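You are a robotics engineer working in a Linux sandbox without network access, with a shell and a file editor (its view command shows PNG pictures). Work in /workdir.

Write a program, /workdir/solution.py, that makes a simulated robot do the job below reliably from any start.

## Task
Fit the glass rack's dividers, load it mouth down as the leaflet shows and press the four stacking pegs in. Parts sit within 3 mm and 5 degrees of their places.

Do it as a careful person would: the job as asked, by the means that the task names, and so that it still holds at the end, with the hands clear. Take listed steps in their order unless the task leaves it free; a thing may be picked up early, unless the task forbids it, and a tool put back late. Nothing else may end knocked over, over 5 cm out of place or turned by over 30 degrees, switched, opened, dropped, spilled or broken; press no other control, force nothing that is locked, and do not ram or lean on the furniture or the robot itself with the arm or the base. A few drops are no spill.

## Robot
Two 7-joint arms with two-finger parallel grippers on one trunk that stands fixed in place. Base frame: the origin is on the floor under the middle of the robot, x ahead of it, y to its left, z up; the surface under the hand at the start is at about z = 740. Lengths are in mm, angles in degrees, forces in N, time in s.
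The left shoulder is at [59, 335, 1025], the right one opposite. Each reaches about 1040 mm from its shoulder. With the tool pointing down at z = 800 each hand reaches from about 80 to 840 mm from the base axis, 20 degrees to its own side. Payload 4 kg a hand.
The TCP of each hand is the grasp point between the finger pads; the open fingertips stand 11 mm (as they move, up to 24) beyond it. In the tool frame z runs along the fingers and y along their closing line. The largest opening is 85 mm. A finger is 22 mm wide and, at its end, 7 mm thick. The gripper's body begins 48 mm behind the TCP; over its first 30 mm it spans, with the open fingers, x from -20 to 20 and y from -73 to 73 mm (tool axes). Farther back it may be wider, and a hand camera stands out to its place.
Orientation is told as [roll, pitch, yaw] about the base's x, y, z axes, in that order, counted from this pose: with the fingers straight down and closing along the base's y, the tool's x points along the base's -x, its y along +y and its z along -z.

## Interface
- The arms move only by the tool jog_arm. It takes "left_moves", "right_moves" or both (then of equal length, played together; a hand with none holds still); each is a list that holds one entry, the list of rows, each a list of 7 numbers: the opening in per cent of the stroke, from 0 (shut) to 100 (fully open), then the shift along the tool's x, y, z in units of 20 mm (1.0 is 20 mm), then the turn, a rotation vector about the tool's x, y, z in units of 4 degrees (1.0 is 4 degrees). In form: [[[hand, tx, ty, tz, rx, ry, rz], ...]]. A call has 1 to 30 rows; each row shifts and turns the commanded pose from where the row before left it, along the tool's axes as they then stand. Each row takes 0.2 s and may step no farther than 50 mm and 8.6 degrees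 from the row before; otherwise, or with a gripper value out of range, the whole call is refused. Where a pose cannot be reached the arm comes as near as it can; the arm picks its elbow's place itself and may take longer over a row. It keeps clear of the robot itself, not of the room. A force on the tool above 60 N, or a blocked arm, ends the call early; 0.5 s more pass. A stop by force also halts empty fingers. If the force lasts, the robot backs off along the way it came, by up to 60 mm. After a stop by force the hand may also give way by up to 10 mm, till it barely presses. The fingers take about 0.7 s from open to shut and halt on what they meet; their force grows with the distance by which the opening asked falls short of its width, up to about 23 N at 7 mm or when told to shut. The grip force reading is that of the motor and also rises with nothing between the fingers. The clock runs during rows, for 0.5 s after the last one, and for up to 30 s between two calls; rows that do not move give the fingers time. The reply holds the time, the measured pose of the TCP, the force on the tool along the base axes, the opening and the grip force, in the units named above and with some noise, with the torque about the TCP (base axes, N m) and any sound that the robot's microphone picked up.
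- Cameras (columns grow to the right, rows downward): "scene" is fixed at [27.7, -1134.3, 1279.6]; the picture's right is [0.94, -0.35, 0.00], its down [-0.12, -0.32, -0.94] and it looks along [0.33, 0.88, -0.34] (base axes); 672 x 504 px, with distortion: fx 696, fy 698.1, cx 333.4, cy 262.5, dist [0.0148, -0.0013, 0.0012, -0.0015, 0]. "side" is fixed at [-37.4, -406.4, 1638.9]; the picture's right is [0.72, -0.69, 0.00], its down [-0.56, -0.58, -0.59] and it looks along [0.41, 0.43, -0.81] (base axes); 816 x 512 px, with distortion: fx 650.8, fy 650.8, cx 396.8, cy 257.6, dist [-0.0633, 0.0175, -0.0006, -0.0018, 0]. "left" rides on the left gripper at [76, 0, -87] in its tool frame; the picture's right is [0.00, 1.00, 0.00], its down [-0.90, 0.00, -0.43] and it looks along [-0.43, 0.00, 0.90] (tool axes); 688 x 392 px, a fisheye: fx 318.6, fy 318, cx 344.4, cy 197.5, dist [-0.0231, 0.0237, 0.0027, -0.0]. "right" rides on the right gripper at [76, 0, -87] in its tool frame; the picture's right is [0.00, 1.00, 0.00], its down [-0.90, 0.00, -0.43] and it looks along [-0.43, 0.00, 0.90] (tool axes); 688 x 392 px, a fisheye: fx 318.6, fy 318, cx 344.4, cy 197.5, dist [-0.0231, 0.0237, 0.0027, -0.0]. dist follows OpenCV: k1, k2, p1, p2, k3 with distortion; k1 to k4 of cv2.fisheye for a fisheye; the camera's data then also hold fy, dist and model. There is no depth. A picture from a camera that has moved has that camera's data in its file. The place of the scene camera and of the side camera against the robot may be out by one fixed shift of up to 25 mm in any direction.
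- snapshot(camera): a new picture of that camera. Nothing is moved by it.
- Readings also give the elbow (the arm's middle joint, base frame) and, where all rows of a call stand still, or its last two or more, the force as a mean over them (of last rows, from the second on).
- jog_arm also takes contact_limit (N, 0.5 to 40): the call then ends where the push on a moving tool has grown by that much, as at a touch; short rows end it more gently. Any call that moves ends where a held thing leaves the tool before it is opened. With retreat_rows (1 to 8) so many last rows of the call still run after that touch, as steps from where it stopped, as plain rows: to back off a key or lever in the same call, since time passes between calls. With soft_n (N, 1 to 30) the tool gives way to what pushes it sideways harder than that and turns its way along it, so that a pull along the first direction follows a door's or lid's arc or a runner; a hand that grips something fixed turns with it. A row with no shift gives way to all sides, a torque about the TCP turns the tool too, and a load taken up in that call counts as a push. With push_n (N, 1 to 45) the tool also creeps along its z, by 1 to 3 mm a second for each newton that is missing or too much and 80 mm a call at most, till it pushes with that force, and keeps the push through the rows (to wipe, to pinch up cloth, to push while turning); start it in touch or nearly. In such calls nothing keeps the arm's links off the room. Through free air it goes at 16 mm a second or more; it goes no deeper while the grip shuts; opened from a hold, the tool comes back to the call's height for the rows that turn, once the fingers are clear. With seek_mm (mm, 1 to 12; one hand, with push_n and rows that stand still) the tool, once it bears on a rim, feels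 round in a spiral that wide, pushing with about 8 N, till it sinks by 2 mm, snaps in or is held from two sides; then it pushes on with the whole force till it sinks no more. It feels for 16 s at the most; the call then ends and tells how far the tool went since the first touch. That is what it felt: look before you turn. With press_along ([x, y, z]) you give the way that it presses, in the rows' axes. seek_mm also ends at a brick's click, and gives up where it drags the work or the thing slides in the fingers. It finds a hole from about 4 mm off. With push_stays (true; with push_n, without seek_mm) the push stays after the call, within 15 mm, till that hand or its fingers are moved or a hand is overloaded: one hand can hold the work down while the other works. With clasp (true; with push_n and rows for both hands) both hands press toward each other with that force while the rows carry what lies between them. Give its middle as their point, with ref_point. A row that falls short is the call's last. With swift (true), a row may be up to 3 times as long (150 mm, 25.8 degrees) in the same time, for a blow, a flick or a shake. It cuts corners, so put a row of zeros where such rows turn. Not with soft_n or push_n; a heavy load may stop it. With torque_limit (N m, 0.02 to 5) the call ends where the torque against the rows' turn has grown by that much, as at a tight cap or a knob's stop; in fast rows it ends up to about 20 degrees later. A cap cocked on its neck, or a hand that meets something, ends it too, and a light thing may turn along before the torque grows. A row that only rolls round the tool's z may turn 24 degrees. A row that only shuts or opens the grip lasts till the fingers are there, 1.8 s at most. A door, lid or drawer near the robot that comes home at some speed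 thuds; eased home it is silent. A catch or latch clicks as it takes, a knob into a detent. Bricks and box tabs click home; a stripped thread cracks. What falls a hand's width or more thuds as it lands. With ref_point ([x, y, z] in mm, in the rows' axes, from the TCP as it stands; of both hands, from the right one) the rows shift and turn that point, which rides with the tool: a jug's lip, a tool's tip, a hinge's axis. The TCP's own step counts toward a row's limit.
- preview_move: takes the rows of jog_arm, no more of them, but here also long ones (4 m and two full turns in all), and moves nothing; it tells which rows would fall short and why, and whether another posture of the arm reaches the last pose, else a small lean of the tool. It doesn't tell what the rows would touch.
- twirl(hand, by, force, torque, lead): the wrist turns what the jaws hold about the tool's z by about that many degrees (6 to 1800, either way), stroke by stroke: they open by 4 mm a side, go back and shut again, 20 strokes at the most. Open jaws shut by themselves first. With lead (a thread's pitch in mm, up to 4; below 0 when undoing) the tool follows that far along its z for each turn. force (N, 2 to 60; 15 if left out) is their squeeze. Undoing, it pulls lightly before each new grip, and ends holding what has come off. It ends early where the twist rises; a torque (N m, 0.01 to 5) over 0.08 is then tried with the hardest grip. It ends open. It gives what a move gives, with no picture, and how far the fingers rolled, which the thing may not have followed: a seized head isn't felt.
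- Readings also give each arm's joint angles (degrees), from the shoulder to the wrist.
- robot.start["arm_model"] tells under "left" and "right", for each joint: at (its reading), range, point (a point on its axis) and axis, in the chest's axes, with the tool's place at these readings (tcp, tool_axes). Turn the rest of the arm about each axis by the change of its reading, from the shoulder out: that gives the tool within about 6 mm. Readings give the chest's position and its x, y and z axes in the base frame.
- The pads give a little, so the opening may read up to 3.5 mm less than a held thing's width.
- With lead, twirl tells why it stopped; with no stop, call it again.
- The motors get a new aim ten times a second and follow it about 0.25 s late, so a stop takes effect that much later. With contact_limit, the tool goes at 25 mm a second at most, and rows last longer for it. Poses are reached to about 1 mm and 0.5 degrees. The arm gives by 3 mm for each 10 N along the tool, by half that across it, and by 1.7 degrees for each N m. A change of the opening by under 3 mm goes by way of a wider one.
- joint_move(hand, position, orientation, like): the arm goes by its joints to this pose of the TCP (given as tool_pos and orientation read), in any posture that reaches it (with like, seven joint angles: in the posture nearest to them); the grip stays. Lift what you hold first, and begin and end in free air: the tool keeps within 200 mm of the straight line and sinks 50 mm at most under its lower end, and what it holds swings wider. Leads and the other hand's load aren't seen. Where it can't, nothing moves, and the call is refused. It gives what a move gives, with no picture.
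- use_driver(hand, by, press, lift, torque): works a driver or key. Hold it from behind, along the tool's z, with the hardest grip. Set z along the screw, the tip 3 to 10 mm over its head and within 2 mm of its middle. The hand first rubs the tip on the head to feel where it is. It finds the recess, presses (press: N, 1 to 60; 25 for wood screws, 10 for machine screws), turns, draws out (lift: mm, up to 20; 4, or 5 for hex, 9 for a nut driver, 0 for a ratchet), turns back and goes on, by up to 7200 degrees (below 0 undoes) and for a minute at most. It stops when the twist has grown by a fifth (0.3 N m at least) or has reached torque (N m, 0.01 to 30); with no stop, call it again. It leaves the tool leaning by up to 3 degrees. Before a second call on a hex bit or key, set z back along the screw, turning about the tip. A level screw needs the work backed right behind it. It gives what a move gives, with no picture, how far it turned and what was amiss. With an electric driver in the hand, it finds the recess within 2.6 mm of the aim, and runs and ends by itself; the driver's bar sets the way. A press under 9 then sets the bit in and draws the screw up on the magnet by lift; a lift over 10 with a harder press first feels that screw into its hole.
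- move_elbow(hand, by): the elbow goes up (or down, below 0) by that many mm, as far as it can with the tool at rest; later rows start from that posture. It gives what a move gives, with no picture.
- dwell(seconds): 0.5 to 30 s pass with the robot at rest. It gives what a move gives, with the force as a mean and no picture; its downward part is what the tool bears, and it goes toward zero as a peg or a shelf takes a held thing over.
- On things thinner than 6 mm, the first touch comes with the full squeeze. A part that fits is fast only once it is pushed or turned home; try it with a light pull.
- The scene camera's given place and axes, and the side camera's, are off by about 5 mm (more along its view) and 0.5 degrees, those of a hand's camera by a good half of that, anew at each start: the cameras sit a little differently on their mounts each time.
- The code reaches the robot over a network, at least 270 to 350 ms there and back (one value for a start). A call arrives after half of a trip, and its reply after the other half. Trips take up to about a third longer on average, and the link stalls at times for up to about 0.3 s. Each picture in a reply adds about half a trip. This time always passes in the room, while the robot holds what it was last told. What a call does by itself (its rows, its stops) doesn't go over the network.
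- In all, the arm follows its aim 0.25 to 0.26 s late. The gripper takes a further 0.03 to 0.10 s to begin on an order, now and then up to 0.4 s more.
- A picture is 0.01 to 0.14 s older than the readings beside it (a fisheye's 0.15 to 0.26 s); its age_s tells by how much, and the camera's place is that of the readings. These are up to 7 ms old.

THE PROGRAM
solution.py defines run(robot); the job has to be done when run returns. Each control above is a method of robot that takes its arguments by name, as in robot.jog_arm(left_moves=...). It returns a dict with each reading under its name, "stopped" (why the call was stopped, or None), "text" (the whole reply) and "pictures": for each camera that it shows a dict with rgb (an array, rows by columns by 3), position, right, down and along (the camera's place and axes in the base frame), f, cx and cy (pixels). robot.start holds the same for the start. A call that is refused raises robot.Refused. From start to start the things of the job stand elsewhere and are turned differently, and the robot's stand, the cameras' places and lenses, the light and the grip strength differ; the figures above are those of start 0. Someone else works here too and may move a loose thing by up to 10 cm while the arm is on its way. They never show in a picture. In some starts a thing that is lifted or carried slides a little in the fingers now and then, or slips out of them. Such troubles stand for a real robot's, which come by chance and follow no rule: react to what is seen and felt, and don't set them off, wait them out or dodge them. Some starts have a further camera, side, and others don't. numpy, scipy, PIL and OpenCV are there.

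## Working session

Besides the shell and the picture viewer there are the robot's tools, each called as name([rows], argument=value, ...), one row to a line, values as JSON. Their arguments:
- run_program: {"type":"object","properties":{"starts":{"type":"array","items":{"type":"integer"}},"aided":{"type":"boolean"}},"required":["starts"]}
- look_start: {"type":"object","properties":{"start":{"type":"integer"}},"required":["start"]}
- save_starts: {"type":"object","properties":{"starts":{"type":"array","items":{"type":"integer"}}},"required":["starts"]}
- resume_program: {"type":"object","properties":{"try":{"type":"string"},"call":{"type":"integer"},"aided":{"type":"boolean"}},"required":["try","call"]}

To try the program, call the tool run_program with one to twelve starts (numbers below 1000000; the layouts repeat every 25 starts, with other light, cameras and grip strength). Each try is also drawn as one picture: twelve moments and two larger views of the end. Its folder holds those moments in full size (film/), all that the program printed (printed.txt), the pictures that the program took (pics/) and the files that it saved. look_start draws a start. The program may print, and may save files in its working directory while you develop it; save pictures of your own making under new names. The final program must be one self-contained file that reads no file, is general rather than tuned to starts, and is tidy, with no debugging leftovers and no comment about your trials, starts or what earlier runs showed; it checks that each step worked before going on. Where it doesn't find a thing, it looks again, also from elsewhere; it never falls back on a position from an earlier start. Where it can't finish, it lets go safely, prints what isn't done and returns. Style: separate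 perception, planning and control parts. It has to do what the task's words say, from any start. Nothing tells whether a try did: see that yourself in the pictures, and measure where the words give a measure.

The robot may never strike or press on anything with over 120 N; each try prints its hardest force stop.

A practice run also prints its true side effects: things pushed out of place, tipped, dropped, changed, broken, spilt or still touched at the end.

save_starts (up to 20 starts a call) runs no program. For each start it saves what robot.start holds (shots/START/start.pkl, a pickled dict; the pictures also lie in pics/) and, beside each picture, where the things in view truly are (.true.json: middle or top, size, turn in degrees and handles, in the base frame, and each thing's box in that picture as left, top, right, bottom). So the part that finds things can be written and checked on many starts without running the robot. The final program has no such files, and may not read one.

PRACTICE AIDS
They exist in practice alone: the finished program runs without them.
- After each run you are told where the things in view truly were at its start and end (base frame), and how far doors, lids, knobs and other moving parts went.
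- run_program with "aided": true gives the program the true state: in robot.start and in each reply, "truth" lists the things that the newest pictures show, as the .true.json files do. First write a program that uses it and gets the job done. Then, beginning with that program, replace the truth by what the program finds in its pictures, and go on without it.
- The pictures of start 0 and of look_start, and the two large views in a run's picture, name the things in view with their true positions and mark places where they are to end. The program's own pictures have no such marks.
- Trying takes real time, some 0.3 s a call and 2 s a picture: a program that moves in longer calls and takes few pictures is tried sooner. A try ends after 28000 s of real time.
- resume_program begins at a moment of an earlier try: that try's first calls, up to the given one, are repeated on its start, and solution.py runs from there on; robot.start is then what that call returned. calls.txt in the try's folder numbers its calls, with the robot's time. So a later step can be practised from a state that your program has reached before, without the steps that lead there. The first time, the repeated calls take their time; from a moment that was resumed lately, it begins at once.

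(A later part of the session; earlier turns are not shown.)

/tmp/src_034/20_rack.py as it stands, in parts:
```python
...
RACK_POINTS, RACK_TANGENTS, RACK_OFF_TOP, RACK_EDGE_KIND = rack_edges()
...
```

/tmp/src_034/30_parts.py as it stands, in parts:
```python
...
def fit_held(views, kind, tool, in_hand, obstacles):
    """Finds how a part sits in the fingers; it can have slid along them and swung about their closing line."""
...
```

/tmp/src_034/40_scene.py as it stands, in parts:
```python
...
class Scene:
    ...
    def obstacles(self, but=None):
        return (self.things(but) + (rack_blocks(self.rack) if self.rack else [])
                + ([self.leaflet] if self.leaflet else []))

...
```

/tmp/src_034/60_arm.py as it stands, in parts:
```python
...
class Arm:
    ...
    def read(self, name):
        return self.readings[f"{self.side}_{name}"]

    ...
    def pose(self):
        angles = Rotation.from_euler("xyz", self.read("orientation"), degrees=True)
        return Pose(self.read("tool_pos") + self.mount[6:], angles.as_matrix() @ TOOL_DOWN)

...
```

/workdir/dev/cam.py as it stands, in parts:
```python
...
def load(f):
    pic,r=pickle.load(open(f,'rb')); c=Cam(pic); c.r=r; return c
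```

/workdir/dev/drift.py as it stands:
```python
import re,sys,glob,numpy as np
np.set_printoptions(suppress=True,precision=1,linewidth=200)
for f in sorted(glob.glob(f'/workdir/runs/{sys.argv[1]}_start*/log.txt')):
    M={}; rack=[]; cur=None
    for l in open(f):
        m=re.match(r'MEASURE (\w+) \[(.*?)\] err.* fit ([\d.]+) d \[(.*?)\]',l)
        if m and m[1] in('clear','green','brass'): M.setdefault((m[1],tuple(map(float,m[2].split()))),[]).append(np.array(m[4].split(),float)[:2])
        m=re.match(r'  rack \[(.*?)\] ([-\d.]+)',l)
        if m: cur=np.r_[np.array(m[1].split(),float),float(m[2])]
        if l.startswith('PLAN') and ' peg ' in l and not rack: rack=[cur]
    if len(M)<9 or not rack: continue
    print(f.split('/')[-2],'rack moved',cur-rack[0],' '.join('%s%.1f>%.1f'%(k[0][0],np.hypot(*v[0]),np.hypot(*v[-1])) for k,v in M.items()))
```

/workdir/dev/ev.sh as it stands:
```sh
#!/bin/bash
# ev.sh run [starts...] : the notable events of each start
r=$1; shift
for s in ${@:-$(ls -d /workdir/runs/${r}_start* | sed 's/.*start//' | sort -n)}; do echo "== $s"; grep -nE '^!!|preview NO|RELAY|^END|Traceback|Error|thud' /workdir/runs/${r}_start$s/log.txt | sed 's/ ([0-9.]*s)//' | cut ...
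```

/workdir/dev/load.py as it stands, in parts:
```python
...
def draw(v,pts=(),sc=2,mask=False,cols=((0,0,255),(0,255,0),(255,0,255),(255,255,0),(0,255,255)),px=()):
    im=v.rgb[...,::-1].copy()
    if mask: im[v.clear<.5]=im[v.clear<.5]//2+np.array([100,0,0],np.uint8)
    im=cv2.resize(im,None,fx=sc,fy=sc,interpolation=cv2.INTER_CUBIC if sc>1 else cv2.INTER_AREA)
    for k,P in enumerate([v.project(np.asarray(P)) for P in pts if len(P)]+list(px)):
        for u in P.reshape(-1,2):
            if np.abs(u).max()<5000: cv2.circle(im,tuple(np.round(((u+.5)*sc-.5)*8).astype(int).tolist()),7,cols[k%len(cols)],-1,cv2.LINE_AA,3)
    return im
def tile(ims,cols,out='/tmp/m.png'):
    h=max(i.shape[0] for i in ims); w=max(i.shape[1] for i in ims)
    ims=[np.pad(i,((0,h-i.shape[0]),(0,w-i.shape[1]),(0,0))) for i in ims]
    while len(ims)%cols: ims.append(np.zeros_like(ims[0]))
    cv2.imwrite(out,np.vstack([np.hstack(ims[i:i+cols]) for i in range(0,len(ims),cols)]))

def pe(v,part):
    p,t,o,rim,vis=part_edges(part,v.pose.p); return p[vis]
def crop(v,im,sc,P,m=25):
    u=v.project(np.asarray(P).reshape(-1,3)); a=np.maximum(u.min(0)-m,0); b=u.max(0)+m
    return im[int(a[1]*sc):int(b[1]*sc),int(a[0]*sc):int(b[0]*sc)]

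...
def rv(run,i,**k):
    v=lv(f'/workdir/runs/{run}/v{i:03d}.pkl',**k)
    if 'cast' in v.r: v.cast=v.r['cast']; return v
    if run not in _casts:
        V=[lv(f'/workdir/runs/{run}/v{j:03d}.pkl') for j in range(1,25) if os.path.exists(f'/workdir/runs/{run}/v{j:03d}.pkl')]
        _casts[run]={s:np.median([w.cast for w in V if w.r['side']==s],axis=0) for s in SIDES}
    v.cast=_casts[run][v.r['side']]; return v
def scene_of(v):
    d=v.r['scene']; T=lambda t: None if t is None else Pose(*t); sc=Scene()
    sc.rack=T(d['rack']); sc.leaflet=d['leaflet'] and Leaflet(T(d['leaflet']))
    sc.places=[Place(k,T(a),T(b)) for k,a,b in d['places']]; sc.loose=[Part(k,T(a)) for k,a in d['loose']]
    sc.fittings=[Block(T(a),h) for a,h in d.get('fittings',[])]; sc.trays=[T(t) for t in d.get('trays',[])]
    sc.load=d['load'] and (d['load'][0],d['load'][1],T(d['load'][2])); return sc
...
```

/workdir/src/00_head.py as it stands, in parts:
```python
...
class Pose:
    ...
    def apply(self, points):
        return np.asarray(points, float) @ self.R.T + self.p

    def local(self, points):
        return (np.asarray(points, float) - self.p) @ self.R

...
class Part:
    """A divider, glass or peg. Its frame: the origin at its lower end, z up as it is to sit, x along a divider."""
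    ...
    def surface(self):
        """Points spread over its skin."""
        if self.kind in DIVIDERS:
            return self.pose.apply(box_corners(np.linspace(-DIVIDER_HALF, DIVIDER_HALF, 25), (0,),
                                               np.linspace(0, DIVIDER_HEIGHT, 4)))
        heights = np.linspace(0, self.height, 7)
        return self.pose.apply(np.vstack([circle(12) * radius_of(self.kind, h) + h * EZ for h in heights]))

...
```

run_program(starts=[168,95,300,301,302,303,304,305,306,307,308,309])

```text
start 168: the program ran to its end; ended at 889 s after 529 calls; force stops 0; side effects: none; picture: runs/036_start168/film.png
truly, at the start (base frame, mm): 
truly, at the end (base frame, mm): glass rack middle [614.0, -7.0, 770.0], turned -177.0 degrees; blue divider middle [612.0, 25.0, 773.0], turned -177.0 degrees; yellow divider middle [647.0, -6.0, 773.0], turned -87.0 degrees; blue divider middle [616.0, -41.0, 773.0], turned -177.0 degrees; yellow divider middle [581.0, -10.0, 773.0], turned -87.0 degrees; brass measure middle [545.0, 55.0, 784.0], turned 144.0 degrees; brass measure middle [676.0, 62.0, 784.0], turned 32.0 degrees; brass measure middle [611.0, 57.0, 784.0], turned 91.0 degrees; green beaker middle [680.0, -4.0, 787.0], turned 76.0 degrees; green beaker middle [615.0, -8.0, 787.0], turned 106.0 degrees; green beaker middle [547.0, -11.0, 787.0], turned 106.0 degrees; tasting glass middle [618.0, -74.0, 790.0], turned 91.0 degrees; tasting glass middle [552.0, -78.0, 790.0], turned 91.0 degrees; tasting glass middle [684.0, -71.0, 790.0], turned 61.0 degrees; stacking peg middle [727.0, -109.0, 815.0], turned -109.0 degrees; stacking peg middle [501.0, 95.0, 815.0], turned 126.0 degrees

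start 95: the program ran to its end; ended at 892 s after 575 calls; force stops 0; side effects: none; picture: runs/036_start95/film.png
truly, at the start (base frame, mm): glass rack middle [407.0, -5.0, 770.0], turned 167.0 degrees; blue divider middle [579.0, 289.0, 771.0], turned -89.0 degrees; yellow divider middle [524.0, 288.0, 771.0], turned -89.0 degrees; blue divider middle [468.0, 287.0, 771.0], turned -89.0 degrees; yellow divider middle [413.0, 287.0, 771.0], turned -89.0 degrees; brass measure middle [559.0, -219.0, 782.0], turned 91.0 degrees; brass measure middle [461.0, -386.0, 782.0], turned 91.0 degrees; brass measure middle [360.0, -304.0, 782.0], turned 91.0 degrees; green beaker middle [560.0, -302.0, 785.0], turned 91.0 degrees; green beaker middle [459.0, -220.0, 785.0], turned 91.0 degrees; green beaker middle [361.0, -387.0, 785.0], turned 91.0 degrees; tasting glass middle [359.0, -221.0, 788.0], turned 91.0 degrees; tasting glass middle [460.0, -303.0, 788.0], turned 91.0 degrees; tasting glass middle [561.0, -385.0, 788.0], turned 91.0 degrees; stacking peg middle [497.0, 252.0, 771.0], turned -2.0 degrees; stacking peg middle [513.0, 170.0, 771.0], turned 89.0 degrees
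truly, at the end (base frame, mm): glass rack middle [407.0, -4.0, 770.0], turned 167.0 degrees; blue divider middle [415.0, 28.0, 773.0], turned -13.0 degrees; yellow divider middle [375.0, 3.0, 773.0], turned -103.0 degrees; blue divider middle [400.0, -36.0, 773.0], turned -13.0 degrees; yellow divider middle [440.0, -11.0, 773.0], turned -103.0 degrees; brass measure middle [488.0, 46.0, 784.0], turned 78.0 degrees; brass measure middle [358.0, 76.0, 784.0], turned 105.0 degrees; brass measure middle [422.0, 61.0, 784.0], turned 92.0 degrees; green beaker middle [344.0, 11.0, 787.0], turned 95.0 degrees; green beaker middle [471.0, -18.0, 787.0], turned 82.0 degrees; green beaker middle [408.0, -4.0, 787.0], turned 93.0 degrees; tasting glass middle [456.0, -82.0, 790.0], turned 93.0 degrees; tasting glass middle [393.0, -68.0, 790.0], turned 91.0 degrees; tasting glass middle [328.0, -53.0, 790.0], turned 77.0 degrees; stacking peg middle [537.0, 77.0, 815.0], turned -18.0 degrees; stacking peg middle [278.0, -84.0, 815.0], turned 91.0 degrees

start 300: the program ran to its end; ended at 922 s after 571 calls; force stops 0; side effects: none; picture: runs/036_start300/film.png
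truly, at the start (base frame, mm): 
truly, at the end (base frame, mm): glass rack middle [418.0, -14.0, 770.0], turned -5.0 degrees; blue divider middle [421.0, 19.0, 773.0], turned -6.0 degrees; yellow divider middle [385.0, -11.0, 773.0], turned -95.0 degrees; blue divider middle [415.0, -46.0, 773.0], turned -6.0 degrees; yellow divider middle [451.0, -17.0, 773.0], turned -95.0 degrees; brass measure middle [477.0, -86.0, 784.0], turned 84.0 degrees; brass measure middle [345.0, -73.0, 784.0], turned 85.0 degrees; brass measure middle [411.0, -80.0, 784.0], turned 85.0 degrees; green beaker middle [418.0, -14.0, 787.0], turned 84.0 degrees; green beaker middle [484.0, -20.0, 787.0], turned 115.0 degrees; green beaker middle [352.0, -8.0, 787.0], turned 55.0 degrees; tasting glass middle [490.0, 45.0, 790.0], turned 85.0 degrees; tasting glass middle [358.0, 58.0, 790.0], turned 40.0 degrees; tasting glass middle [425.0, 52.0, 790.0], turned 85.0 degrees; stacking peg middle [514.0, -132.0, 815.0], turned -161.0 degrees; stacking peg middle [320.0, 104.0, 815.0], turned -77.0 degrees

start 301: the program ran to its end; ended at 832 s after 512 calls; force stops 0; side effects: none; picture: runs/036_start301/film.png
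truly, at the start (base frame, mm): glass rack middle [560.0, 0.0, 770.0], turned -90.0 degrees; blue divider middle [681.0, 310.0, 771.0], turned -91.0 degrees; yellow divider middle [626.0, 311.0, 771.0], turned -91.0 degrees; blue divider middle [571.0, 312.0, 771.0], turned -91.0 degrees; yellow divider middle [516.0, 313.0, 771.0], turned -91.0 degrees; brass measure middle [647.0, -197.0, 782.0], turned 89.0 degrees; brass measure middle [545.0, -361.0, 782.0], turned 89.0 degrees; brass measure middle [446.0, -276.0, 782.0], turned 89.0 degrees; green beaker middle [646.0, -280.0, 785.0], turned 89.0 degrees; green beaker middle [547.0, -195.0, 785.0], turned 89.0 degrees; green beaker middle [445.0, -359.0, 785.0], turned 89.0 degrees; tasting glass middle [447.0, -193.0, 788.0], turned 89.0 degrees; tasting glass middle [546.0, -278.0, 788.0], turned 89.0 degrees; tasting glass middle [645.0, -363.0, 788.0], turned 89.0 degrees; stacking peg middle [796.0, 342.0, 767.0], turned 168.0 degrees; stacking peg middle [510.0, 476.0, 767.0], turned -174.0 degrees
truly, at the end (base frame, mm): glass rack middle [561.0, -1.0, 770.0], turned -90.0 degrees; blue divider middle [528.0, -1.0, 773.0], turned -90.0 degrees; yellow divider middle [561.0, 32.0, 773.0], turned -179.0 degrees; blue divider middle [594.0, -1.0, 773.0], turned -90.0 degrees; yellow divider middle [561.0, -34.0, 773.0], turned -180.0 degrees; brass measure middle [494.0, 64.0, 784.0], turned 90.0 degrees; brass measure middle [495.0, -67.0, 784.0], turned 90.0 degrees; brass measure middle [495.0, -2.0, 784.0], turned 90.0 degrees; green beaker middle [561.0, -1.0, 787.0], turned 90.0 degrees; green beaker middle [561.0, 65.0, 787.0], turned 60.0 degrees; green beaker middle [562.0, -67.0, 787.0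], turned 89.0 degrees; tasting glass middle [626.0, -1.0, 790.0], turned 89.0 degrees; tasting glass middle [627.0, -66.0, 790.0], turned 74.0 degrees; tasting glass middle [625.0, 66.0, 790.0], turned 90.0 degrees; stacking peg middle [670.0, -108.0, 815.0], turned 123.0 degrees; stacking peg middle [668.0, 108.0, 815.0], turned -172.0 degrees

start 302: the program ran to its end; ended at 1215 s after 683 calls; force stops 0; side effects: none; picture: runs/036_start302/film.png
truly, at the start (base frame, mm): 
truly, at the end (base frame, mm): glass rack middle [510.0, 18.0, 770.0], turned -89.0 degrees; blue divider middle [477.0, 17.0, 773.0], turned -89.0 degrees; yellow divider middle [510.0, 51.0, 773.0], turned -179.0 degrees; blue divider middle [543.0, 19.0, 773.0], turned -89.0 degrees; yellow divider middle [511.0, -15.0, 773.0], turned -179.0 degrees; brass measure middle [442.0, 82.0, 784.0], turned 74.0 degrees; brass measure middle [445.0, -48.0, 784.0], turned 151.0 degrees; brass measure middle [444.0, 16.0, 784.0], turned 91.0 degrees; green beaker middle [510.0, 17.0, 787.0], turned 91.0 degrees; green beaker middle [508.0, 84.0, 787.0], turned 90.0 degrees; green beaker middle [512.0, -50.0, 787.0], turned 91.0 degrees; tasting glass middle [576.0, 20.0, 790.0], turned 91.0 degrees; tasting glass middle [574.0, 86.0, 790.0], turned 91.0 degrees; tasting glass middle [576.0, -46.0, 790.0], turned 91.0 degrees; stacking peg middle [405.0, -93.0, 815.0], turned -137.0 degrees; stacking peg middle [399.0, 123.0, 814.0], turned -56.0 degrees

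start 303: the program ran to its end; ended at 838 s after 525 calls; force stops 0; side effects: none; picture: runs/036_start303/film.png
truly, at the start (base frame, mm): 
truly, at the end (base frame, mm): glass rack middle [460.0, 53.0, 770.0], turned -90.0 degrees; blue divider middle [428.0, 53.0, 773.0], turned -90.0 degrees; yellow divider middle [461.0, 86.0, 773.0], turned 180.0 degrees; blue divider middle [494.0, 53.0, 773.0], turned -90.0 degrees; yellow divider middle [461.0, 20.0, 773.0], turned 0.0 degrees; brass measure middle [395.0, 120.0, 784.0], turned 88.0 degrees; brass measure middle [394.0, -13.0, 784.0], turned 88.0 degrees; brass measure middle [393.0, 52.0, 784.0], turned 88.0 degrees; green beaker middle [460.0, 54.0, 787.0], turned 87.0 degrees; green beaker middle [461.0, 120.0, 787.0], turned 87.0 degrees; green beaker middle [460.0, -12.0, 787.0], turned 87.0 degrees; tasting glass middle [527.0, 118.0, 790.0], turned 88.0 degrees; tasting glass middle [526.0, 53.0, 790.0], turned 87.0 degrees; tasting glass middle [525.0, -14.0, 790.0], turned 87.0 degrees; stacking peg middle [569.0, 160.0, 815.0], turned 7.0 degrees; stacking peg middle [352.0, -55.0, 815.0], turned 176.0 degrees

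start 304: the program ran to its end; ended at 890 s after 540 calls; force stops 0; side effects: none; picture: runs/036_start304/film.png
truly, at the start (base frame, mm): glass rack middle [567.0, -98.0, 770.0], turned -80.0 degrees; blue divider middle [680.0, 195.0, 771.0], turned -90.0 degrees; yellow divider middle [625.0, 195.0, 771.0], turned -90.0 degrees; blue divider middle [570.0, 195.0, 771.0], turned -90.0 degrees; yellow divider middle [515.0, 195.0, 771.0], turned -90.0 degrees; brass measure middle [655.0, -312.0, 782.0], turned 90.0 degrees; brass measure middle [555.0, -478.0, 782.0], turned 90.0 degrees; brass measure middle [455.0, -395.0, 782.0], turned 90.0 degrees; green beaker middle [655.0, -395.0, 785.0], turned 90.0 degrees; green beaker middle [555.0, -312.0, 785.0], turned 90.0 degrees; green beaker middle [455.0, -478.0, 785.0], turned 90.0 degrees; tasting glass middle [455.0, -312.0, 788.0], turned 90.0 degrees; tasting glass middle [555.0, -395.0, 788.0], turned 90.0 degrees; tasting glass middle [655.0, -478.0, 788.0], turned 90.0 degrees; stacking peg middle [762.0, 201.0, 749.0], turned 83.0 degrees; stacking peg middle [388.0, 18.0, 767.0], turned 75.0 degrees
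truly, at the end (base frame, mm): glass rack middle [566.0, -98.0, 770.0], turned -80.0 degrees; blue divider middle [599.0, -93.0, 773.0], turned -80.0 degrees; yellow divider middle [561.0, -66.0, 773.0], turned -170.0 degrees; blue divider middle [534.0, -104.0, 773.0], turned -80.0 degrees; yellow divider middle [572.0, -131.0, 773.0], turned -170.0 degrees; brass measure middle [491.0, -45.0, 784.0], turned 84.0 degrees; brass measure middle [501.0, -109.0, 784.0], turned 85.0 degrees; brass measure middle [512.0, -175.0, 784.0], turned 84.0 degrees; green beaker middle [567.0, -99.0, 787.0], turned 115.0 degrees; green beaker middle [555.0, -34.0, 787.0], turned 85.0 degrees; green beaker middle [576.0, -163.0, 787.0], turned 85.0 degrees; tasting glass middle [620.0, -22.0, 790.0], turned 55.0 degrees; tasting glass middle [630.0, -87.0, 790.0], turned 84.0 degrees; tasting glass middle [642.0, -152.0, 790.0], turned 85.0 degrees; stacking peg middle [478.0, -223.0, 815.0], turned 49.0 degrees; stacking peg middle [654.0, 26.0, 815.0], turned 85.0 degrees

start 305: the program ran to its end; ended at 854 s after 522 calls; force stops 0; side effects: none; picture: runs/036_start305/film.png
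truly, at the start (base frame, mm): 
truly, at the end (base frame, mm): glass rack middle [565.0, -54.0, 770.0], turned -91.0 degrees; blue divider middle [533.0, -53.0, 773.0], turned -91.0 degrees; yellow divider middle [567.0, -21.0, 773.0], turned 179.0 degrees; blue divider middle [599.0, -55.0, 773.0], turned -91.0 degrees; yellow divider middle [566.0, -87.0, 773.0], turned -1.0 degrees; brass measure middle [501.0, 13.0, 784.0], turned 88.0 degrees; brass measure middle [498.0, -119.0, 784.0], turned 88.0 degrees; brass measure middle [499.0, -53.0, 784.0], turned 88.0 degrees; green beaker middle [566.0, -54.0, 787.0], turned 88.0 degrees; green beaker middle [567.0, 12.0, 787.0], turned 73.0 degrees; green beaker middle [565.0, -121.0, 787.0], turned 88.0 degrees; tasting glass middle [631.0, -55.0, 790.0], turned 88.0 degrees; tasting glass middle [632.0, 11.0, 790.0], turned 88.0 degrees; tasting glass middle [631.0, -122.0, 790.0], turned 88.0 degrees; stacking peg middle [676.0, 52.0, 815.0], turned 82.0 degrees; stacking peg middle [672.0, -164.0, 815.0], turned 119.0 degrees

start 306: the program ran to its end; ended at 887 s after 520 calls; force stops 0; side effects: none; picture: runs/036_start306/film.png
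truly, at the start (base frame, mm): 
truly, at the end (base frame, mm): glass rack middle [520.0, 40.0, 770.0], turned -91.0 degrees; blue divider middle [488.0, 41.0, 773.0], turned -91.0 degrees; yellow divider middle [521.0, 7.0, 773.0], turned -1.0 degrees; blue divider middle [554.0, 40.0, 773.0], turned -91.0 degrees; yellow divider middle [522.0, 73.0, 773.0], turned -1.0 degrees; brass measure middle [455.0, 108.0, 784.0], turned 89.0 degrees; brass measure middle [454.0, -25.0, 784.0], turned 90.0 degrees; brass measure middle [454.0, 41.0, 784.0], turned 89.0 degrees; green beaker middle [521.0, 41.0, 787.0], turned 89.0 degrees; green beaker middle [520.0, 106.0, 787.0], turned 90.0 degrees; green beaker middle [520.0, -26.0, 787.0], turned 89.0 degrees; tasting glass middle [586.0, 40.0, 790.0], turned 89.0 degrees; tasting glass middle [587.0, -27.0, 790.0], turned 29.0 degrees; tasting glass middle [587.0, 106.0, 790.0], turned 89.0 degrees; stacking peg middle [627.0, -69.0, 815.0], turned -162.0 degrees; stacking peg middle [411.0, -66.0, 815.0], turned -60.0 degrees

start 307: the program ran to its end; ended at 848 s after 537 calls; force stops 0; side effects: none; picture: runs/036_start307/film.png
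truly, at the start (base frame, mm): 
truly, at the end (base frame, mm): glass rack middle [431.0, -48.0, 770.0], turned -79.0 degrees; blue divider middle [399.0, -55.0, 773.0], turned -79.0 degrees; yellow divider middle [426.0, -16.0, 773.0], turned -169.0 degrees; blue divider middle [464.0, -42.0, 773.0], turned -79.0 degrees; yellow divider middle [438.0, -81.0, 773.0], turned -169.0 degrees; brass measure middle [352.0, 3.0, 784.0], turned 86.0 degrees; brass measure middle [380.0, -127.0, 784.0], turned 86.0 degrees; brass measure middle [367.0, -61.0, 784.0], turned 84.0 degrees; green beaker middle [431.0, -48.0, 787.0], turned 86.0 degrees; green beaker middle [419.0, 17.0, 787.0], turned 86.0 degrees; green beaker middle [445.0, -113.0, 787.0], turned 41.0 degrees; tasting glass middle [483.0, 30.0, 790.0], turned 86.0 degrees; tasting glass middle [497.0, -35.0, 790.0], turned 56.0 degrees; tasting glass middle [509.0, -100.0, 790.0], turned 83.0 degrees; stacking peg middle [305.0, 37.0, 815.0], turned -51.0 degrees; stacking peg middle [347.0, -175.0, 815.0], turned -101.0 degrees

start 308: the program ran to its end; ended at 945 s after 558 calls; force stops 0; side effects: none; picture: runs/036_start308/film.png
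truly, at the start (base frame, mm): 
truly, at the end (base frame, mm): glass rack middle [463.0, 94.0, 770.0], turned 80.0 degrees; blue divider middle [431.0, 100.0, 773.0], turned -100.0 degrees; yellow divider middle [469.0, 127.0, 773.0], turned -10.0 degrees; blue divider middle [496.0, 88.0, 773.0], turned -100.0 degrees; yellow divider middle [458.0, 62.0, 773.0], turned -10.0 degrees; brass measure middle [540.0, 147.0, 784.0], turned 91.0 degrees; brass measure middle [517.0, 18.0, 784.0], turned 64.0 degrees; brass measure middle [527.0, 82.0, 784.0], turned 95.0 degrees; green beaker middle [464.0, 94.0, 787.0], turned 95.0 degrees; green beaker middle [475.0, 159.0, 787.0], turned 95.0 degrees; green beaker middle [452.0, 29.0, 787.0], turned 95.0 degrees; tasting glass middle [410.0, 171.0, 790.0], turned 94.0 degrees; tasting glass middle [398.0, 106.0, 790.0], turned 20.0 degrees; tasting glass middle [386.0, 41.0, 790.0], turned 95.0 degrees; stacking peg middle [338.0, 7.0, 815.0], turned 158.0 degrees; stacking peg middle [377.0, 220.0, 815.0], turned 45.0 degrees

start 309: the program ran to its end; ended at 878 s after 515 calls; force stops 0; side effects: none; picture: runs/036_start309/film.png
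truly, at the start (base frame, mm): 
truly, at the end (base frame, mm): glass rack middle [525.0, 64.0, 770.0], turned -89.0 degrees; blue divider middle [492.0, 63.0, 773.0], turned -89.0 degrees; yellow divider middle [525.0, 97.0, 773.0], turned 1.0 degrees; blue divider middle [558.0, 65.0, 773.0], turned -89.0 degrees; yellow divider middle [526.0, 31.0, 773.0], turned -179.0 degrees; brass measure middle [458.0, 129.0, 784.0], turned 91.0 degrees; brass measure middle [460.0, -4.0, 784.0], turned 91.0 degrees; brass measure middle [460.0, 62.0, 784.0], turned 91.0 degrees; green beaker middle [526.0, -2.0, 787.0], turned 90.0 degrees; green beaker middle [524.0, 130.0, 787.0], turned 105.0 degrees; green beaker middle [525.0, 64.0, 787.0], turned 16.0 degrees; tasting glass middle [592.0, -1.0, 790.0], turned 91.0 degrees; tasting glass middle [591.0, 66.0, 790.0], turned 31.0 degrees; tasting glass middle [590.0, 132.0, 790.0], turned 16.0 degrees; stacking peg middle [635.0, -42.0, 815.0], turned -63.0 degrees; stacking peg middle [415.0, 170.0, 815.0], turned -168.0 degrees
```

```bash
cd /workdir; W=150 N=30 dev/ev.sh 036 | grep -vE "no route|untwist|preview|TUMBLED"; python3 dev/drift.py 036 | tail -15; cat runs/036*/printed.txt
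```

```text
== 95
272:!! SETBACK in put_in : the green beaker slipped out of the fingers
284:!! EXAMINED [ 560.1 -301.5  785.1] t0 f1.00 | [ 360.7 -386.4  785.1] t0 f1.00 | [ 461.  -217.6  785.5] t0 f0.99
324:!! LOST brass [ 559.1 -218.4  782.2]
325:!! FOUND brass [ 559.3 -217.3  782. ] tilt 0 fit 0.77
452:!! SETBACK in put_in : the brass measure slipped out of the fingers
463:!! EXAMINED [ 459.6 -380.7  782.3] t0 f0.88
635:END 17
== 168
352:!! LOST brass [ 766.7 -225.9  781.9]
353:!! FOUND brass [ 686.7 -270.2  782.1] tilt 0 fit 0.85
354:!! SETBACK in fetch : the brass measure is no longer under the hand
595:END 17
== 300
55:!! EXAMINED [ 507.4 -378.6  788.8] t0 f0.65 | [ 407.8 -296.1  788.2] t0 f0.62 | [ 307.2 -213.   788.8] t0 f0.77
292:!! SETBACK in put_in : the green beaker slipped out of the fingers
304:!! EXAMINED [ 507.7 -295.7  785.2] t0 f0.95 | [ 307.2 -379.2  785. ] t0 f1.00 | [ 405.4 -212.1  786. ] t0 f1.00
626:END 17
== 301
566:END 17
== 302
347:!! SETBACK in put_in : the brass measure slipped out of the fingers
359:!! EXAMINED [ 406.6 -246.   782.1] t0 f0.97 | [ 506.6 -330.2  782. ] t0 f1.00 | [ 562.  -104.4  792.1] t11 f0.94
522:!! SETBACK in put_in : the stacking peg met something on its way in
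672:!! EXAMINED [ 296.9 -140.2  750.5] t90 f0.87
674:!! FOUND peg [311.9 157.8 749.7] tilt 89 fit 0.67
759:END 17
== 303
89:!! SETBACK in put_in : the blue divider slipped out of the fingers
94:!! FOUND blue [594.6 353.4 771. ] tilt 0 fit 0.91
582:END 17
== 304
439:!! SETBACK in fetch : the stacking peg or its neighbours are not where they were
589:END 17
== 305
206:!! LOST clear [ 555.7 -337.1  788.4]
207:!! FOUND clear [ 581.2 -350.3  788.2] tilt 0 fit 0.84
208:!! SETBACK in fetch : the tasting glass is no longer under the hand
584:END 17
== 306
572:END 17
== 307
312:!! LOST green [ 404.6 -428.3  785.3]
313:!! LOST brass [ 505.1 -428.7  782.1]
314:!! FOUND green [ 444.6 -411.5  785.3] tilt 0 fit 0.99
315:!! SETBACK in fetch : the green beaker is no longer under the hand
320:!! FOUND brass [ 504.8 -428.4  782.1] tilt 0 fit 0.99
321:!! SETBACK in fetch : the green beaker or its neighbours are not where they were
592:END 17
== 308
415:!! SETBACK in put_in : the brass measure slipped out of the fingers
426:!! EXAMINED [ 507.2 -277.8  782.5] t0 f0.92
603:END 17
== 309
282:!! LOST green [ 654.9 -244.7  785.3]
283:!! FOUND green [ 568.5 -216.6  785.2] tilt 0 fit 0.85
284:!! SETBACK in fetch : the green beaker is no longer under the hand
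574:END 17
036_start168 rack moved [-0.5  0.  -0.1] c0.5>0.8 c0.2>0.7 c1.4>1.3 g1.0>1.0 g1.0>0.1 g1.4>1.1 b0.6>0.5 b1.1>0.6 b0.7>0.4
036_start300 rack moved [ 0.   0.6 -0. ] c1.2>1.0 c0.8>0.4 c2.2>0.9 g0.3>0.1 g0.1>0.1 g0.7>0.5 b0.1>0.6 b1.0>0.9 b1.2>1.4
036_start301 rack moved [0.2 0.1 0.4] c0.7>0.5 c0.9>0.4 c1.4>0.7 g0.5>0.6 g0.8>0.8 g0.5>0.6 b0.2>0.4 b0.8>0.3 b0.5>0.4
036_start302 rack moved [-4.8 -5.9  0.4] c0.5>0.5 c1.2>1.0 c1.3>0.7 g0.6>0.7 g0.7>0.9 g1.4>1.8 b0.6>0.4 b0.3>0.8 b2.0>1.2
036_start303 rack moved [ 0.1  0.2 -0.1] c0.1>0.9 c0.3>0.5 c0.8>1.0 g0.9>0.9 g0.9>0.9 g1.0>1.1 b0.5>0.6 b1.0>1.4 b0.6>0.5
036_start304 rack moved [ 0.7 -0.8  0.1] c0.8>0.5 c0.7>0.8 c0.4>0.9 g1.2>0.9 g0.9>0.9 g0.6>0.6 b2.3>1.9 b0.0>0.2 b1.3>0.6
036_start305 rack moved [-0.8  0.4  0.1] c0.9>0.6 c0.6>0.8 c0.0>0.7 g0.7>0.5 g0.6>0.2 g0.7>0.6 b0.5>0.5 b0.3>0.9 b0.4>0.8
036_start306 rack moved [-0.2  0.1 -0. ] c0.6>0.3 c0.8>1.2 c0.6>1.3 g1.2>1.0 g0.7>1.1 g1.0>0.6 b0.7>2.0 b0.2>0.4 b0.2>0.7
036_start307 rack moved [-0.2  0.5 -0.2] c0.1>0.1 c0.9>1.0 c0.4>1.3 g0.5>0.7 g0.4>0.4 g0.6>0.4 b1.6>1.7 b0.4>0.4 b1.5>1.4
036_start308 rack moved [ 0.3  0.2 -0.2] c0.0>0.1 c0.7>1.0 c0.3>0.1 g0.6>0.6 g1.2>0.7 g0.4>0.2 b0.8>0.8 b0.6>0.7 b1.2>0.9
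036_start309 rack moved [ 0.4  0.1 -0. ] c0.7>0.4 c1.5>1.0 c0.9>0.9 g0.4>0.4 g0.3>0.4 g0.5>0.7 b0.5>0.7 b1.5>1.1 b0.5>0.9
036_start95 rack moved [ 0.3 -0.1  0.1] c0.6>0.8 c1.2>0.9 c0.3>0.3 g0.6>0.1 g1.1>1.0 g0.5>0.7 b0.9>1.8 b0.3>1.1 b0.7>1.9
```

```bash
cd /workdir && sed -n '478,600p' runs/036_start302/log.txt | grep -vE "recheck" | cut -c1-200 | head -110
```

```text
  rack [514.8  24. ] 1.09 share 0.96 (0.0s)
MEASURE peg [-108.  108.] err [0. 0. 0.] fit 0.00 d [0. 0. 0.] (0.1s)
     look v109 left [360.5 347.3 936.1] call 447
     #449 r t754.5 n30 [443.2 -50.9 926.3] e [0.2 1.1 0.2] [ 37.  -3. -12.] F [-0.4 -0.7 -0.4] w 85.1 TW[-16.  31. -42. 113. 153. -30.  -9.]   
     #450 r t757.2 n9 [450.5 -76.6 928.9] e [-0.2 -0.6  0.5] [41.  7. 10.] F [-0.5  0.4  0.7] w 85.1 TW[-21.  38. -42. 105. 154. -45.  15.]   
     look v110 right [450.5 -76.6 928.9] call 451
     #453 r t762.3 n14 [ 446.5 -441.2 1033.4] e [1.5 0.8 3.4] [ 0. -0.  0.] F [ 0.2 -0.1 -0.3] w 85.1 TW[ -1.  14.  19.  94. 175. -73.  21.]   
!! untwist right -> [ 445.2 -442.  1029.7] [-63.  30. -72.  92.  29.  79. 167.] (0.0s)
     #456 l t778.8 n11 [425.1 139.  942.4] e [ 0.6 -2.3  2.1] [-0. -0. 30.] F [-0.5  0.9 -0.2] w 84.9    
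     look v111 left [425.1 139.  942.4] call 457
  rack [514.7  24.5] 1.07 share 0.94 (0.0s)
MEASURE peg [-108.  108.] err [ 0. -0.  0.] fit 0.00 d [ 0.  0. -0.] (0.1s)
     #459 r t791.4 n14 [ 403.4 -306.   939.1] e [-0.7  0.2  0.8] [ 48.   6. -22.] F [-0.4 -0.1  0.7] w 85.1    
PLAN left peg at [436.4 465.2 754. ] tilt 87 cost 137.2 skew 0 open 40 tool [445.9 459.6 776.8] [12.4 28.1  6.6] end [386.6 -91.9 824.1] [ 16.6 -57.7  16.1] (8.0s)
     #462 l t796.1 n13 [488.7 442.2 853.7] e [ 0.8  1.2 -0.4] [13. 28.  6.] F [-0.7  0.6 -0.1] w 40.0    
     look v112 left [488.7 442.2 853.7] call 463
     #464 l t798.3 n3 [464.5 450.  812.5] e [-0.1  0.7 -0.9] [12. 27.  8.] F [ 0.4  0.  -0.9] w 40.0    
     look v113 left [464.5 450.  812.5] call 465
     #466 l t800.2 n2 [463.5 448.3 814.7] e [ 0.2 -0.4 -0.1] [12. 25.  8.] F [-0.5 -0.2  0. ] w 40.0    
     #467 l t801.5 n2 [463.  449.4 814.8] e [-0.2  0.1  0.4] [12. 26.  8.] F [ 0.7  0.1 -0.5] w 40.0    
     #468 l t804.4 n10 [444.  458.2 777.5] e [-1.5  0.6  0.5] [12. 26.  8.] F [-0.5 -0.8 -0.2] w 40.0  {'contact_limit': 4.0}  
     #469 l t805.7 n2 [445.4 457.5 777.9] e [-0.8  0.2  0.9] [12. 26.  8.] F [-0.7 -0.5  0.5] w 40.0    
     #470 l t807.4 n2 [445.2 457.5 777.8] e [-0.7  0.1  0.4] [12. 26.  7.] F [ 0.1  0.  -0.9] w 18.8    
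HELD peg w 18.8 in hand [20.7 -0.1 39.4] ax[-87   0 -50] yaw27.8 (8.5s)
     #473 l t816.0 n30 [384.4 -92.3 853.5] e [-1.6 -0.3 -0.5] [ 16. -58.  16.] F [ 0.2  0.5 -0.4] w 18.8    
     look v114 left [384.4 -92.3 853.5] call 474
     look v115 right [ 403.4 -306.   939.1] call 475
  rack [514.  24.] 1.11 share 0.81 (0.0s)
  INHAND peg [19.1  0.3 40.2] ax[-86   0 -50] yaw27.4 fit 0.68 (0.1s)
  slid 1.9 (0.2s)
     #476 l t818.8 n2 [383.  -92.9 839.7] e [-1.   0.3 -1.4] [ 16. -58.  16.] F [ 0.1  0.  -0.8] w 18.8    
     #477 l t820.1 n2 [383.8 -93.6 841.9] e [-0.8 -0.3 -0. ] [ 16. -57.  16.] F [1.6 0.  0. ] w 18.8    
     #478 l t821.6 n4 [383.7 -93.6 837.4] e [-0.8 -0.6  6.3] [ 16. -57.  16.] F [ 0.3 -0.1  1.3] w 18.8  {'contact_limit': 4.0} stopped in row 4 (left hand): the force on the tool changed by as much a
     #479 l t823.4 n6 [384.7 -93.2 837.2] e [ 1.   0.4 23.4] [ 17. -57.  16.] F [ 0.5 -0.2  2.2] w 18.8  {'contact_limit': 18.7} stopped in row 4 (left hand): the force on the tool changed by as much 
     #480 l t840.8 n3 [381.5 -98.1 835.9] e [-3.2 -4.9 -1.3] [ 21. -57.  20.] F [2.1 1.8 9.3] w 18.8  {'push_n': 12.0, 'seek_mm': 4.0}  {'the left tool went since the first touch': [-3.0, -4.9, -1.0]}
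     #481 l t842.4 n5 [378.7 -99.  836.3] e [-2.8 -0.9 17.3] [ 21. -56.  20.] F [-0.5 -0.1  3.5] w 18.8  {'contact_limit': 10.7} stopped in row 4 (left hand): the force on the tool changed by as much 
     #482 l t843.7 n2 [379.1 -99.  836.5] e [0.4 0.  0.2] [ 20. -56.  20.] F [0.8 0.3 4.1] w 18.8    
     #483 l t845.8 n6 [384.  -91.9 876.8] e [-0.   1.3 -1.3] [ 16. -57.  15.] F [-0.7  0.7  0.2] w 18.8    
     look v116 left [384.  -91.9 876.8] call 484
     look v117 right [ 403.4 -306.   939.1] call 485
  rack [513.6  21.9] 1.56 share 0.91 (0.0s)
  INHAND peg [17.8  0.7 40.1] ax[-86   0 -52] yaw26.7 fit 0.56 (0.3s)
  slid 1.4 (0.5s)
!! SETBACK in put_in : the stacking peg met something on its way in
     #488 l t850.1 n4 [385.5 -97.  852.2] e [ 0.9 -0.5 -0.1] [ 16. -56.  16.] F [0.1 0.8 0.4] w 18.8    
     look v118 left [385.5 -97.  852.2] call 489
     look v119 right [ 403.4 -306.   939.1] call 490
  rack [513.6  22. ] 1.52 share 0.81 (0.0s)
  INHAND peg [17.6  1.  40.6] ax[-85  -1 -53] yaw26.1 fit 0.71 (0.1s)
  slid 0.6 (0.2s)
     #491 l t852.7 n2 [384.7 -97.5 839.2] e [ 0.1 -1.  -1.5] [ 15. -56.  16.] F [ 0.9  0.2 -0.4] w 18.8    
     #492 l t854.0 n2 [383.9 -96.  841.5] e [-0.7 -0.1 -0.1] [ 16. -56.  16.] F [ 0.8 -0.3 -0.1] w 18.8    
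     #493 l t855.2 n2 [384.2 -96.4 841.3] e [-0.8  0.1  0.5] [ 16. -56.  16.] F [ 0.9 -0.2  0.4] w 18.8    
     #494 l t856.9 n4 [385.5 -96.5 836.7] e [0.4 0.1 6.3] [ 16. -56.  16.] F [-0.1  0.3  0. ] w 18.8  {'contact_limit': 4.0} stopped in row 4 (left hand): the force on the tool changed by as much as w
     #495 l t858.7 n6 [386.5 -96.7 836.2] e [ 1.  -0.2 24.2] [ 16. -57.  16.] F [0.7 1.2 2.1] w 18.8  {'contact_limit': 20.0} stopped in row 4 (left hand): the force on the tool changed by as much as 
     #496 l t875.2 n3 [390.9 -95.2 830.9] e [ 4.4  1.5 -5.3] [ 14. -57.  15.] F [0.7 0.2 1.6] w 18.8  {'push_n': 12.0, 'seek_mm': 4.0} stopped in row 3 (left hand): it sank and bears again, or is held
     #497 l t876.9 n6 [391.4 -95.  830.1] e [ 0.5  0.2 22.5] [ 15. -58.  15.] F [0.8 1.6 1.5] w 18.8  {'contact_limit': 18.4} stopped in row 4 (left hand): the force on the tool changed by as much as 
     #498 l t879.0 n6 [385.2 -96.2 877.6] e [ 0.6  0.3 -0.1] [ 16. -55.  16.] F [0.1 0.2 0. ] w 18.8    
     look v120 left [385.2 -96.2 877.6] call 499
     look v121 right [ 403.4 -306.   939.1] call 500
  rack [508.4  18.3] 1.13 share 0.93 (0.0s)
  INHAND peg [17.2  0.8 42.8] ax[-87   0 -49] yaw27.7 fit 0.46 (0.3s)
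  slid 4.5 (0.4s)
!! SETBACK in put_in : the stacking peg met something on its way in
     #502 l t887.4 n26 [ 448.   456.5 1027.5] e [ 3.   0.4 -2.5] [-0.  1. -0.] F [ 0.2 -0.5 -0.2] w 18.8    
     #504 r t891.5 n14 [ 445.  -443.7 1028.4] e [-0.   0.2 -1.6] [ 0.  0. -0.] F [ 0.3 -0.6 -0.5] w 85.1    
!! untwist right -> [ 444.8 -443.5 1029.9] [-64.  32. -76.  92.  32.  81. 164.] (0.0s)
     #508 r t897.6 n16 [ 416.  -319.1  922.6] e [ 0.8 -1.4 -1.5] [ 53.  17. -35.] F [ 0.3 -0.6  0.5] w 85.1    
     #510 l t904.5 n27 [ 377.  -106.8  852.5] e [-1.2  0.3  0. ] [ 30. -52.  31.] F [ 0.1 -0.4  0.1] w 18.8    
     look v122 left [ 377.  -106.8  852.5] call 511
     look v123 right [ 415.7 -319.1  922.7] call 512
  rack [508.3  18.7] 1.27 share 0.76 (0.0s)
  rack [508.3  18.7] 1.26 share 0.76 (0.0s)
  rack [508.3  18.7] 1.26 share 0.77 (0.0s)
  INHAND peg [17.   0.8 42.5] ax[-88   0 -48] yaw28.3 fit 0.38 (0.3s)
  slid 0.7 (1.1s)
     #513 l t907.9 n2 [ 376.9 -106.7  840.7] e [-1.3  0.4  1. ] [ 31. -52.  31.] F [ 0.5  0.5 -0.7] w 18.8    
     #514 l t909.2 n2 [ 378.7 -106.5  838.9] e [-0.2  0.8 -0.2] [ 31. -52.  31.] F [0.1 0.2 0.4] w 18.8    
     #515 l t910.5 n2 [ 378.2 -108.1  839.6] e [-0.1 -0.6 -0.2] [ 31. -53.  31.] F [-1.2 -0.2 -0.3] w 18.8    
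     #516 l t911.8 n2 [ 377.8 -106.7  839.6] e [-0.4  0.  -0.2] [ 31. -53.  31.] F [ 0.4  0.1 -0.5] w 18.8    
     #517 l t913.4 n3 [ 378.3 -106.6  833.8] e [-0.1  0.5  4. ] [ 30. -53.  31.] F [-1.1 -0.3  0.4] w 18.8  {'contact_limit': 4.0} stopped in row 3 (left hand): the force on the tool changed by as muc
     #518 l t915.1 n6 [ 377.5 -107.5  833. ] e [-0.8 -0.9 23.5] [ 31. -53.  31.] F [-2.  -0.6  1. ] w 18.8  {'contact_limit': 19.6} stopped in row 4 (left hand): the force on the tool changed by as mu
     #519 l t919.6 n3 [ 374.7 -107.9  823.2] e [-2.8 -0.4 -9.8] [ 32. -54.  31.] F [0.2 0.7 2.5] w 18.8  {'push_n': 12.0, 'seek_mm': 4.0} stopped in row 3 (left hand): it sank and bears again, or is h
     #520 l t921.4 n6 [ 374.  -108.7  822.9] e [-0.7 -0.8 19.8] [ 32. -55.  32.] F [-0.5  0.5  3.1] w 18.8  {'contact_limit': 17.5} stopped in row 5 (left hand): the force on the tool changed by as mu
     #521 l t922.7 n2 [ 374.3 -108.3  822.9] e [0.3 0.4 0. ] [ 31. -55.  31.] F [-1.5 -0.3  3.1] w 18.8    
     #522 l t924.0 n2 [ 374.5 -107.6  823.4] e [0.2 0.7 0.5] [ 31. -55.  30.] F [ 0.  -0.2  3. ] w 18.8    
     #523 l t925.5 n2 [ 375.5 -107.2  822.1] e [ 1.2  1.1 -0.8] [ 31. -55.  30.] F [ 0.6  0.  -0.1] w 29.7    
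     #524 l t928.1 n9 [ 375.8 -105.5  912.6] e [1.  2.4 0. ] [ 31. -54.  31.] F [-0.5  0.6 -0.8] w 29.1    
     look v124 left [ 375.8 -105.5  912.6] call 525
     look v125 right [ 415.8 -319.   922.7] call 526
  rack [509.3  18.6] 1.44 share 0.87 (0.0s)
MEASURE peg [-108. -108.] err [ 0. -0.  0.] fit 0.00 d [ 0. -0. -0.] (0.1s)
     #528 l t934.7 n20 [415.9 118.9 928.5] e [2.4 0.3 0. ] [-42.   0.  -0.] F [-0.7 -0.2  0.4] w 85.2    
     look v126 left [415.9 118.9 928.5] call 529
     look v127 right [ 415.8 -318.9  922.7] call 530
     #532 l t939.9 n13 [ 447.7  455.8 1030. ] e [ 2.7 -0.4  0. ] [ 0.  0. -0.] F [ 0.2 -0.5  0.3] w 85.2    
     #534 r t943.9 n13 [ 423.8 -103.8  939.2] e [-0.  -0.3 -1. ] [  0.  -0. -30.] F [ 0.  -0.2  0.9] w 85.1    
     look v128 right [ 423.8 -103.8  939.2] call 535
  rack [509.4  18.7] 1.42 share 0.84 (0.0s)
MEASURE peg [-108. -108.] err [ 0. -0.  0.] fit 0.00 d [ 0.  0. -0.] (0.1s)
!! untwist left -> [ 445.1  456.7 1029.5] [-65.  49. -97.  91.  48.  95. 150.] (0.0s)
     #538 r t949.6 n13 [ 446.5 -444.9 1030.2] e [ 1.5 -1.1  0.2] [-0. -0.  0.] F [ 0.2 -0.5  0.2] w 85.1    
!! untwist right -> [ 444.7 -443.8 1029.9] [-63.  30. -72.  92.  29.  79. 167.] (0.0s)
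     #541 r t955.6 n15 [ 455.5 -311.2  924.7] e [-0.3  1.   0.6] [ 49.  26. -25.] F [0.9 0.4 0.2] w 85.1    
PLAN left peg at [323.1 308.9 767.6] tilt 0 cost 14.8 skew 0 open 40 tool [323.1 308.9 789.4] [  0.   0. -15.] end [404.1 -91.9 835.7] [ 0.  -0.  16.4] (0.7s)
     #544 l t959.7 n11 [323.2 308.5 880. ] e [ 0.1 -0.4  0.6] [  0.  -0. -15.] F [ 0.1 -0.4  0.1] w 39.9    
     look v129 left [323.2 308.5 880. ] call 545
     #546 l t962.0 n3 [324.  308.1 831.3] e [ 0.2 -0.5 -0.1] [  0.  -0. -15.] F [-1.   0.   0.8] w 39.9    
     look v130 left [324.  308.1 831.3] call 547
     #548 l t965.6 n10 [325.5 307.4 789.4] e [ 1.9 -1.5 -0.3] [  0.   0. -15.] F [ 0.   0.3 -0.2] w 39.9  {'contact_limit': 4.0}  
```

```bash
cd /workdir && sed -n '440,478p' runs/036_start302/log.txt | grep -vE "recheck" | cut -c1-200; cat > /tmp/a5.py <<'E'
exec(open('/workdir/dev/load.py').read())
run='036_start302'
ims=[]
import re
for a in sys.argv[1:]:
    a=int(a)
    V=[rv(run,a),rv(run,a+1)]
    S=scene_of(V[0]); side,kind,ih=S.load
    tool=V[0].tool
    h=fit_held(V,kind,tool,ih,S.obstacles()); P=Part(kind,tool@h.pose)
    print(a,h.fit,h.pose.p,P.pose.p,P.axis,S.rack.local(P.pose.p))
    for v in V:
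        im=draw(v,[pe(v,P)[::2],S.rack.apply(RACK_POINTS)],sc=5)
        ims.append(crop(v,im,5,P.surface(),28))
tile(ims,4)
E
python3 /tmp/a5.py 114 116 118 122
```

```text
     #412 r t691.1 n2 [450.1 -43.2 830.7] e [0.7 0.  0.3] [   0.    1. -209.] F [-0.1  0.8 -1.5] w 44.8    
     #413 r t692.4 n2 [448.6 -43.7 830.4] e [-0.3 -1.   0.2] [  -0.    1. -209.] F [ 0.4  0.2 -0.9] w 44.8    
     #414 r t693.7 n2 [449.3 -42.9 830.1] e [-0.2 -0.8 -0.1] [   0.    1. -209.] F [ 0.1 -0.4 -1. ] w 44.8    
     #415 r t695.3 n3 [449.6 -42.2 824.7] e [ 0.2 -0.   4.3] [   0.    1. -209.] F [-0.9 -0.9  0. ] w 44.8  {'contact_limit': 3.0} stopped in row 3 (right hand): the force on the tool changed by as mu
     #416 r t696.8 n2 [449.7 -42.1 824.7] e [0.1 0.1 0. ] [   0.    1. -209.] F [-0.4  0.3 -0.5] w 53.0    
     #417 r t699.5 n9 [449.5 -42.2 915.6] e [-0.1 -0.   0.9] [   0.    1. -209.] F [ 0.  -0.2 -0.3] w 53.0    
     look v101 right [449.5 -42.2 915.6] call 418
     look v102 left [457.5 167.8 969.8] call 419
  rack [514.5  24.4] 1.06 share 0.92 (0.0s)
MEASURE brass [-66. -66.] err [2.  0.9 0.4] fit 0.80 d [-0.   2.   0.9] (0.1s)
     #421 l t706.6 n10 [360.6 347.3 936.1] e [-1.   0.5 -2.2] [-48.  -3.  32.] F [ 0.1  0.9 -0.2] w 84.9    
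PLAN right peg at [338.7   5.3 749.3] tilt 90 cost 43.9 skew 0 open 40 tool [343.6  18.1 768.2] [ -14.3    5.5 -111.1] end [385.7 130.  827.4] [   1.4  -75.  -178.9] (2.8s)
     #424 r t712.4 n19 [352.4  40.7 854.3] e [ 0.2  0.4 -0.6] [ -14.    5. -111.] F [ 0.   0.5 -0.8] w 40.2    
     look v103 right [352.4  40.7 854.3] call 425
     #426 r t714.7 n3 [349.   30.  807.7] e [-0.  -0.5 -0.7] [ -15.    6. -113.] F [-0.2  0.7 -0.8] w 40.2    
     look v104 right [349.   30.  807.7] call 427
     #428 r t716.8 n2 [349.2  30.3 808.8] e [ 0.7  0.5 -0.6] [ -14.    6. -114.] F [-0.5 -0.5  0.3] w 40.2    
     #429 r t718.1 n2 [347.8  29.4 809. ] e [-0.2  0.2 -0.3] [ -13.    6. -113.] F [-0.3 -0.1 -0.5] w 40.2    
     #430 r t719.4 n2 [348.3  29.4 809.2] e [-0.3  0.1  0. ] [ -14.    6. -114.] F [-0.1 -0.2 -0.2] w 40.2    
     #431 r t722.3 n10 [343.2  19.1 768.4] e [-1.  -0.3 -0. ] [ -14.    6. -114.] F [-0.7  0.2 -0.1] w 40.2  {'contact_limit': 4.0}  
     #432 r t723.6 n2 [344.7  19.8 768.7] e [0.  0.1 0.3] [ -14.    6. -114.] F [-0.3  1.  -0.3] w 40.2    
     #433 r t725.3 n2 [344.6  19.8 768.6] e [-0.1  0.1  0.1] [ -14.    6. -114.] F [ 0.1  0.5 -1.1] w 18.0    
HELD peg w 18.0 in hand [-35.3  -0.1  29.2] ax[ 97   0 -26] yaw179.6 (3.3s)
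     #436 r t733.2 n26 [385.9 130.2 857.7] e [ 0.4  0.1 -0.2] [   1.  -75. -179.] F [-0.6 -0.6  0.5] w 18.0    
     look v105 right [385.9 130.2 857.7] call 437
     look v106 left [360.5 347.3 936.2] call 438
  rack [514.7  24.1] 1.09 share 0.87 (0.0s)
  INHAND peg [-38.4  -0.1  19.8] ax[100   0   6] yaw1.8 fit 0.12 (0.2s)
  slid 0.0 (0.4s)
     #439 r t735.9 n2 [385.5 130.  846.5] e [-0.1  0.3  0.6] [   1.  -75. -179.] F [-0.1  0.3 -0.9] w 18.0    
     #440 r t737.6 n4 [385.3 128.8 835.9] e [-0.4 -0.7  0.3] [   1.  -75. -179.] F [-0.5  0.9 -0.4] w 18.0  {'contact_limit': 4.0}  
     #441 r t739.6 n6 [385.1 128.9 818. ] e [-0.5 -0.3  7.3] [   1.  -76. -179.] F [-3.6 -4.  13.9] w 18.0  {'contact_limit': 20.4}  
     #442 r t741.0 n2 [384.6 128.4 818.2] e [-0.5 -0.5  0.2] [   1.  -76. -179.] F [0.7 1.8 1.5] w 18.0    
     #443 r t742.4 n2 [384.5 128.2 818.1] e [-0.4 -0.5  0. ] [   1.  -76. -179.] F [-0.6 -0.2  0.2] w 28.8    
     #444 r t745.1 n9 [385.8 128.1 908.1] e [ 1.1 -0.4  0. ] [   1.  -76. -179.] F [ 0.3 -0.3 -0.1] w 28.8    
     look v107 right [385.8 128.1 908.1] call 445
     look v108 left [360.5 347.3 936.1] call 446
  rack [514.8  24. ] 1.09 share 0.96 (0.0s)
114 0.6825396825396826 [19.09  0.31 40.22] [408.7  -85.05 816.9 ] [-0.01 -0.    1.  ] [-108.07 -107.51   76.9 ]
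116 0.5606060606060606 [17.8   0.69 40.1 ] [408.25 -84.33 841.02] [-0.01 -0.01  1.  ] [-107.8  -106.29  101.02]
118 0.7076923076923077 [17.62  0.97 40.58] [409.54 -89.19 815.89] [-0. -0.  1.] [-107.04 -108.25   75.89]
122 0.375 [17.01  0.81 42.46] [401.24 -91.89 816.69] [0.01 0.01 1.  ] [-109.29 -108.02   76.69]
```

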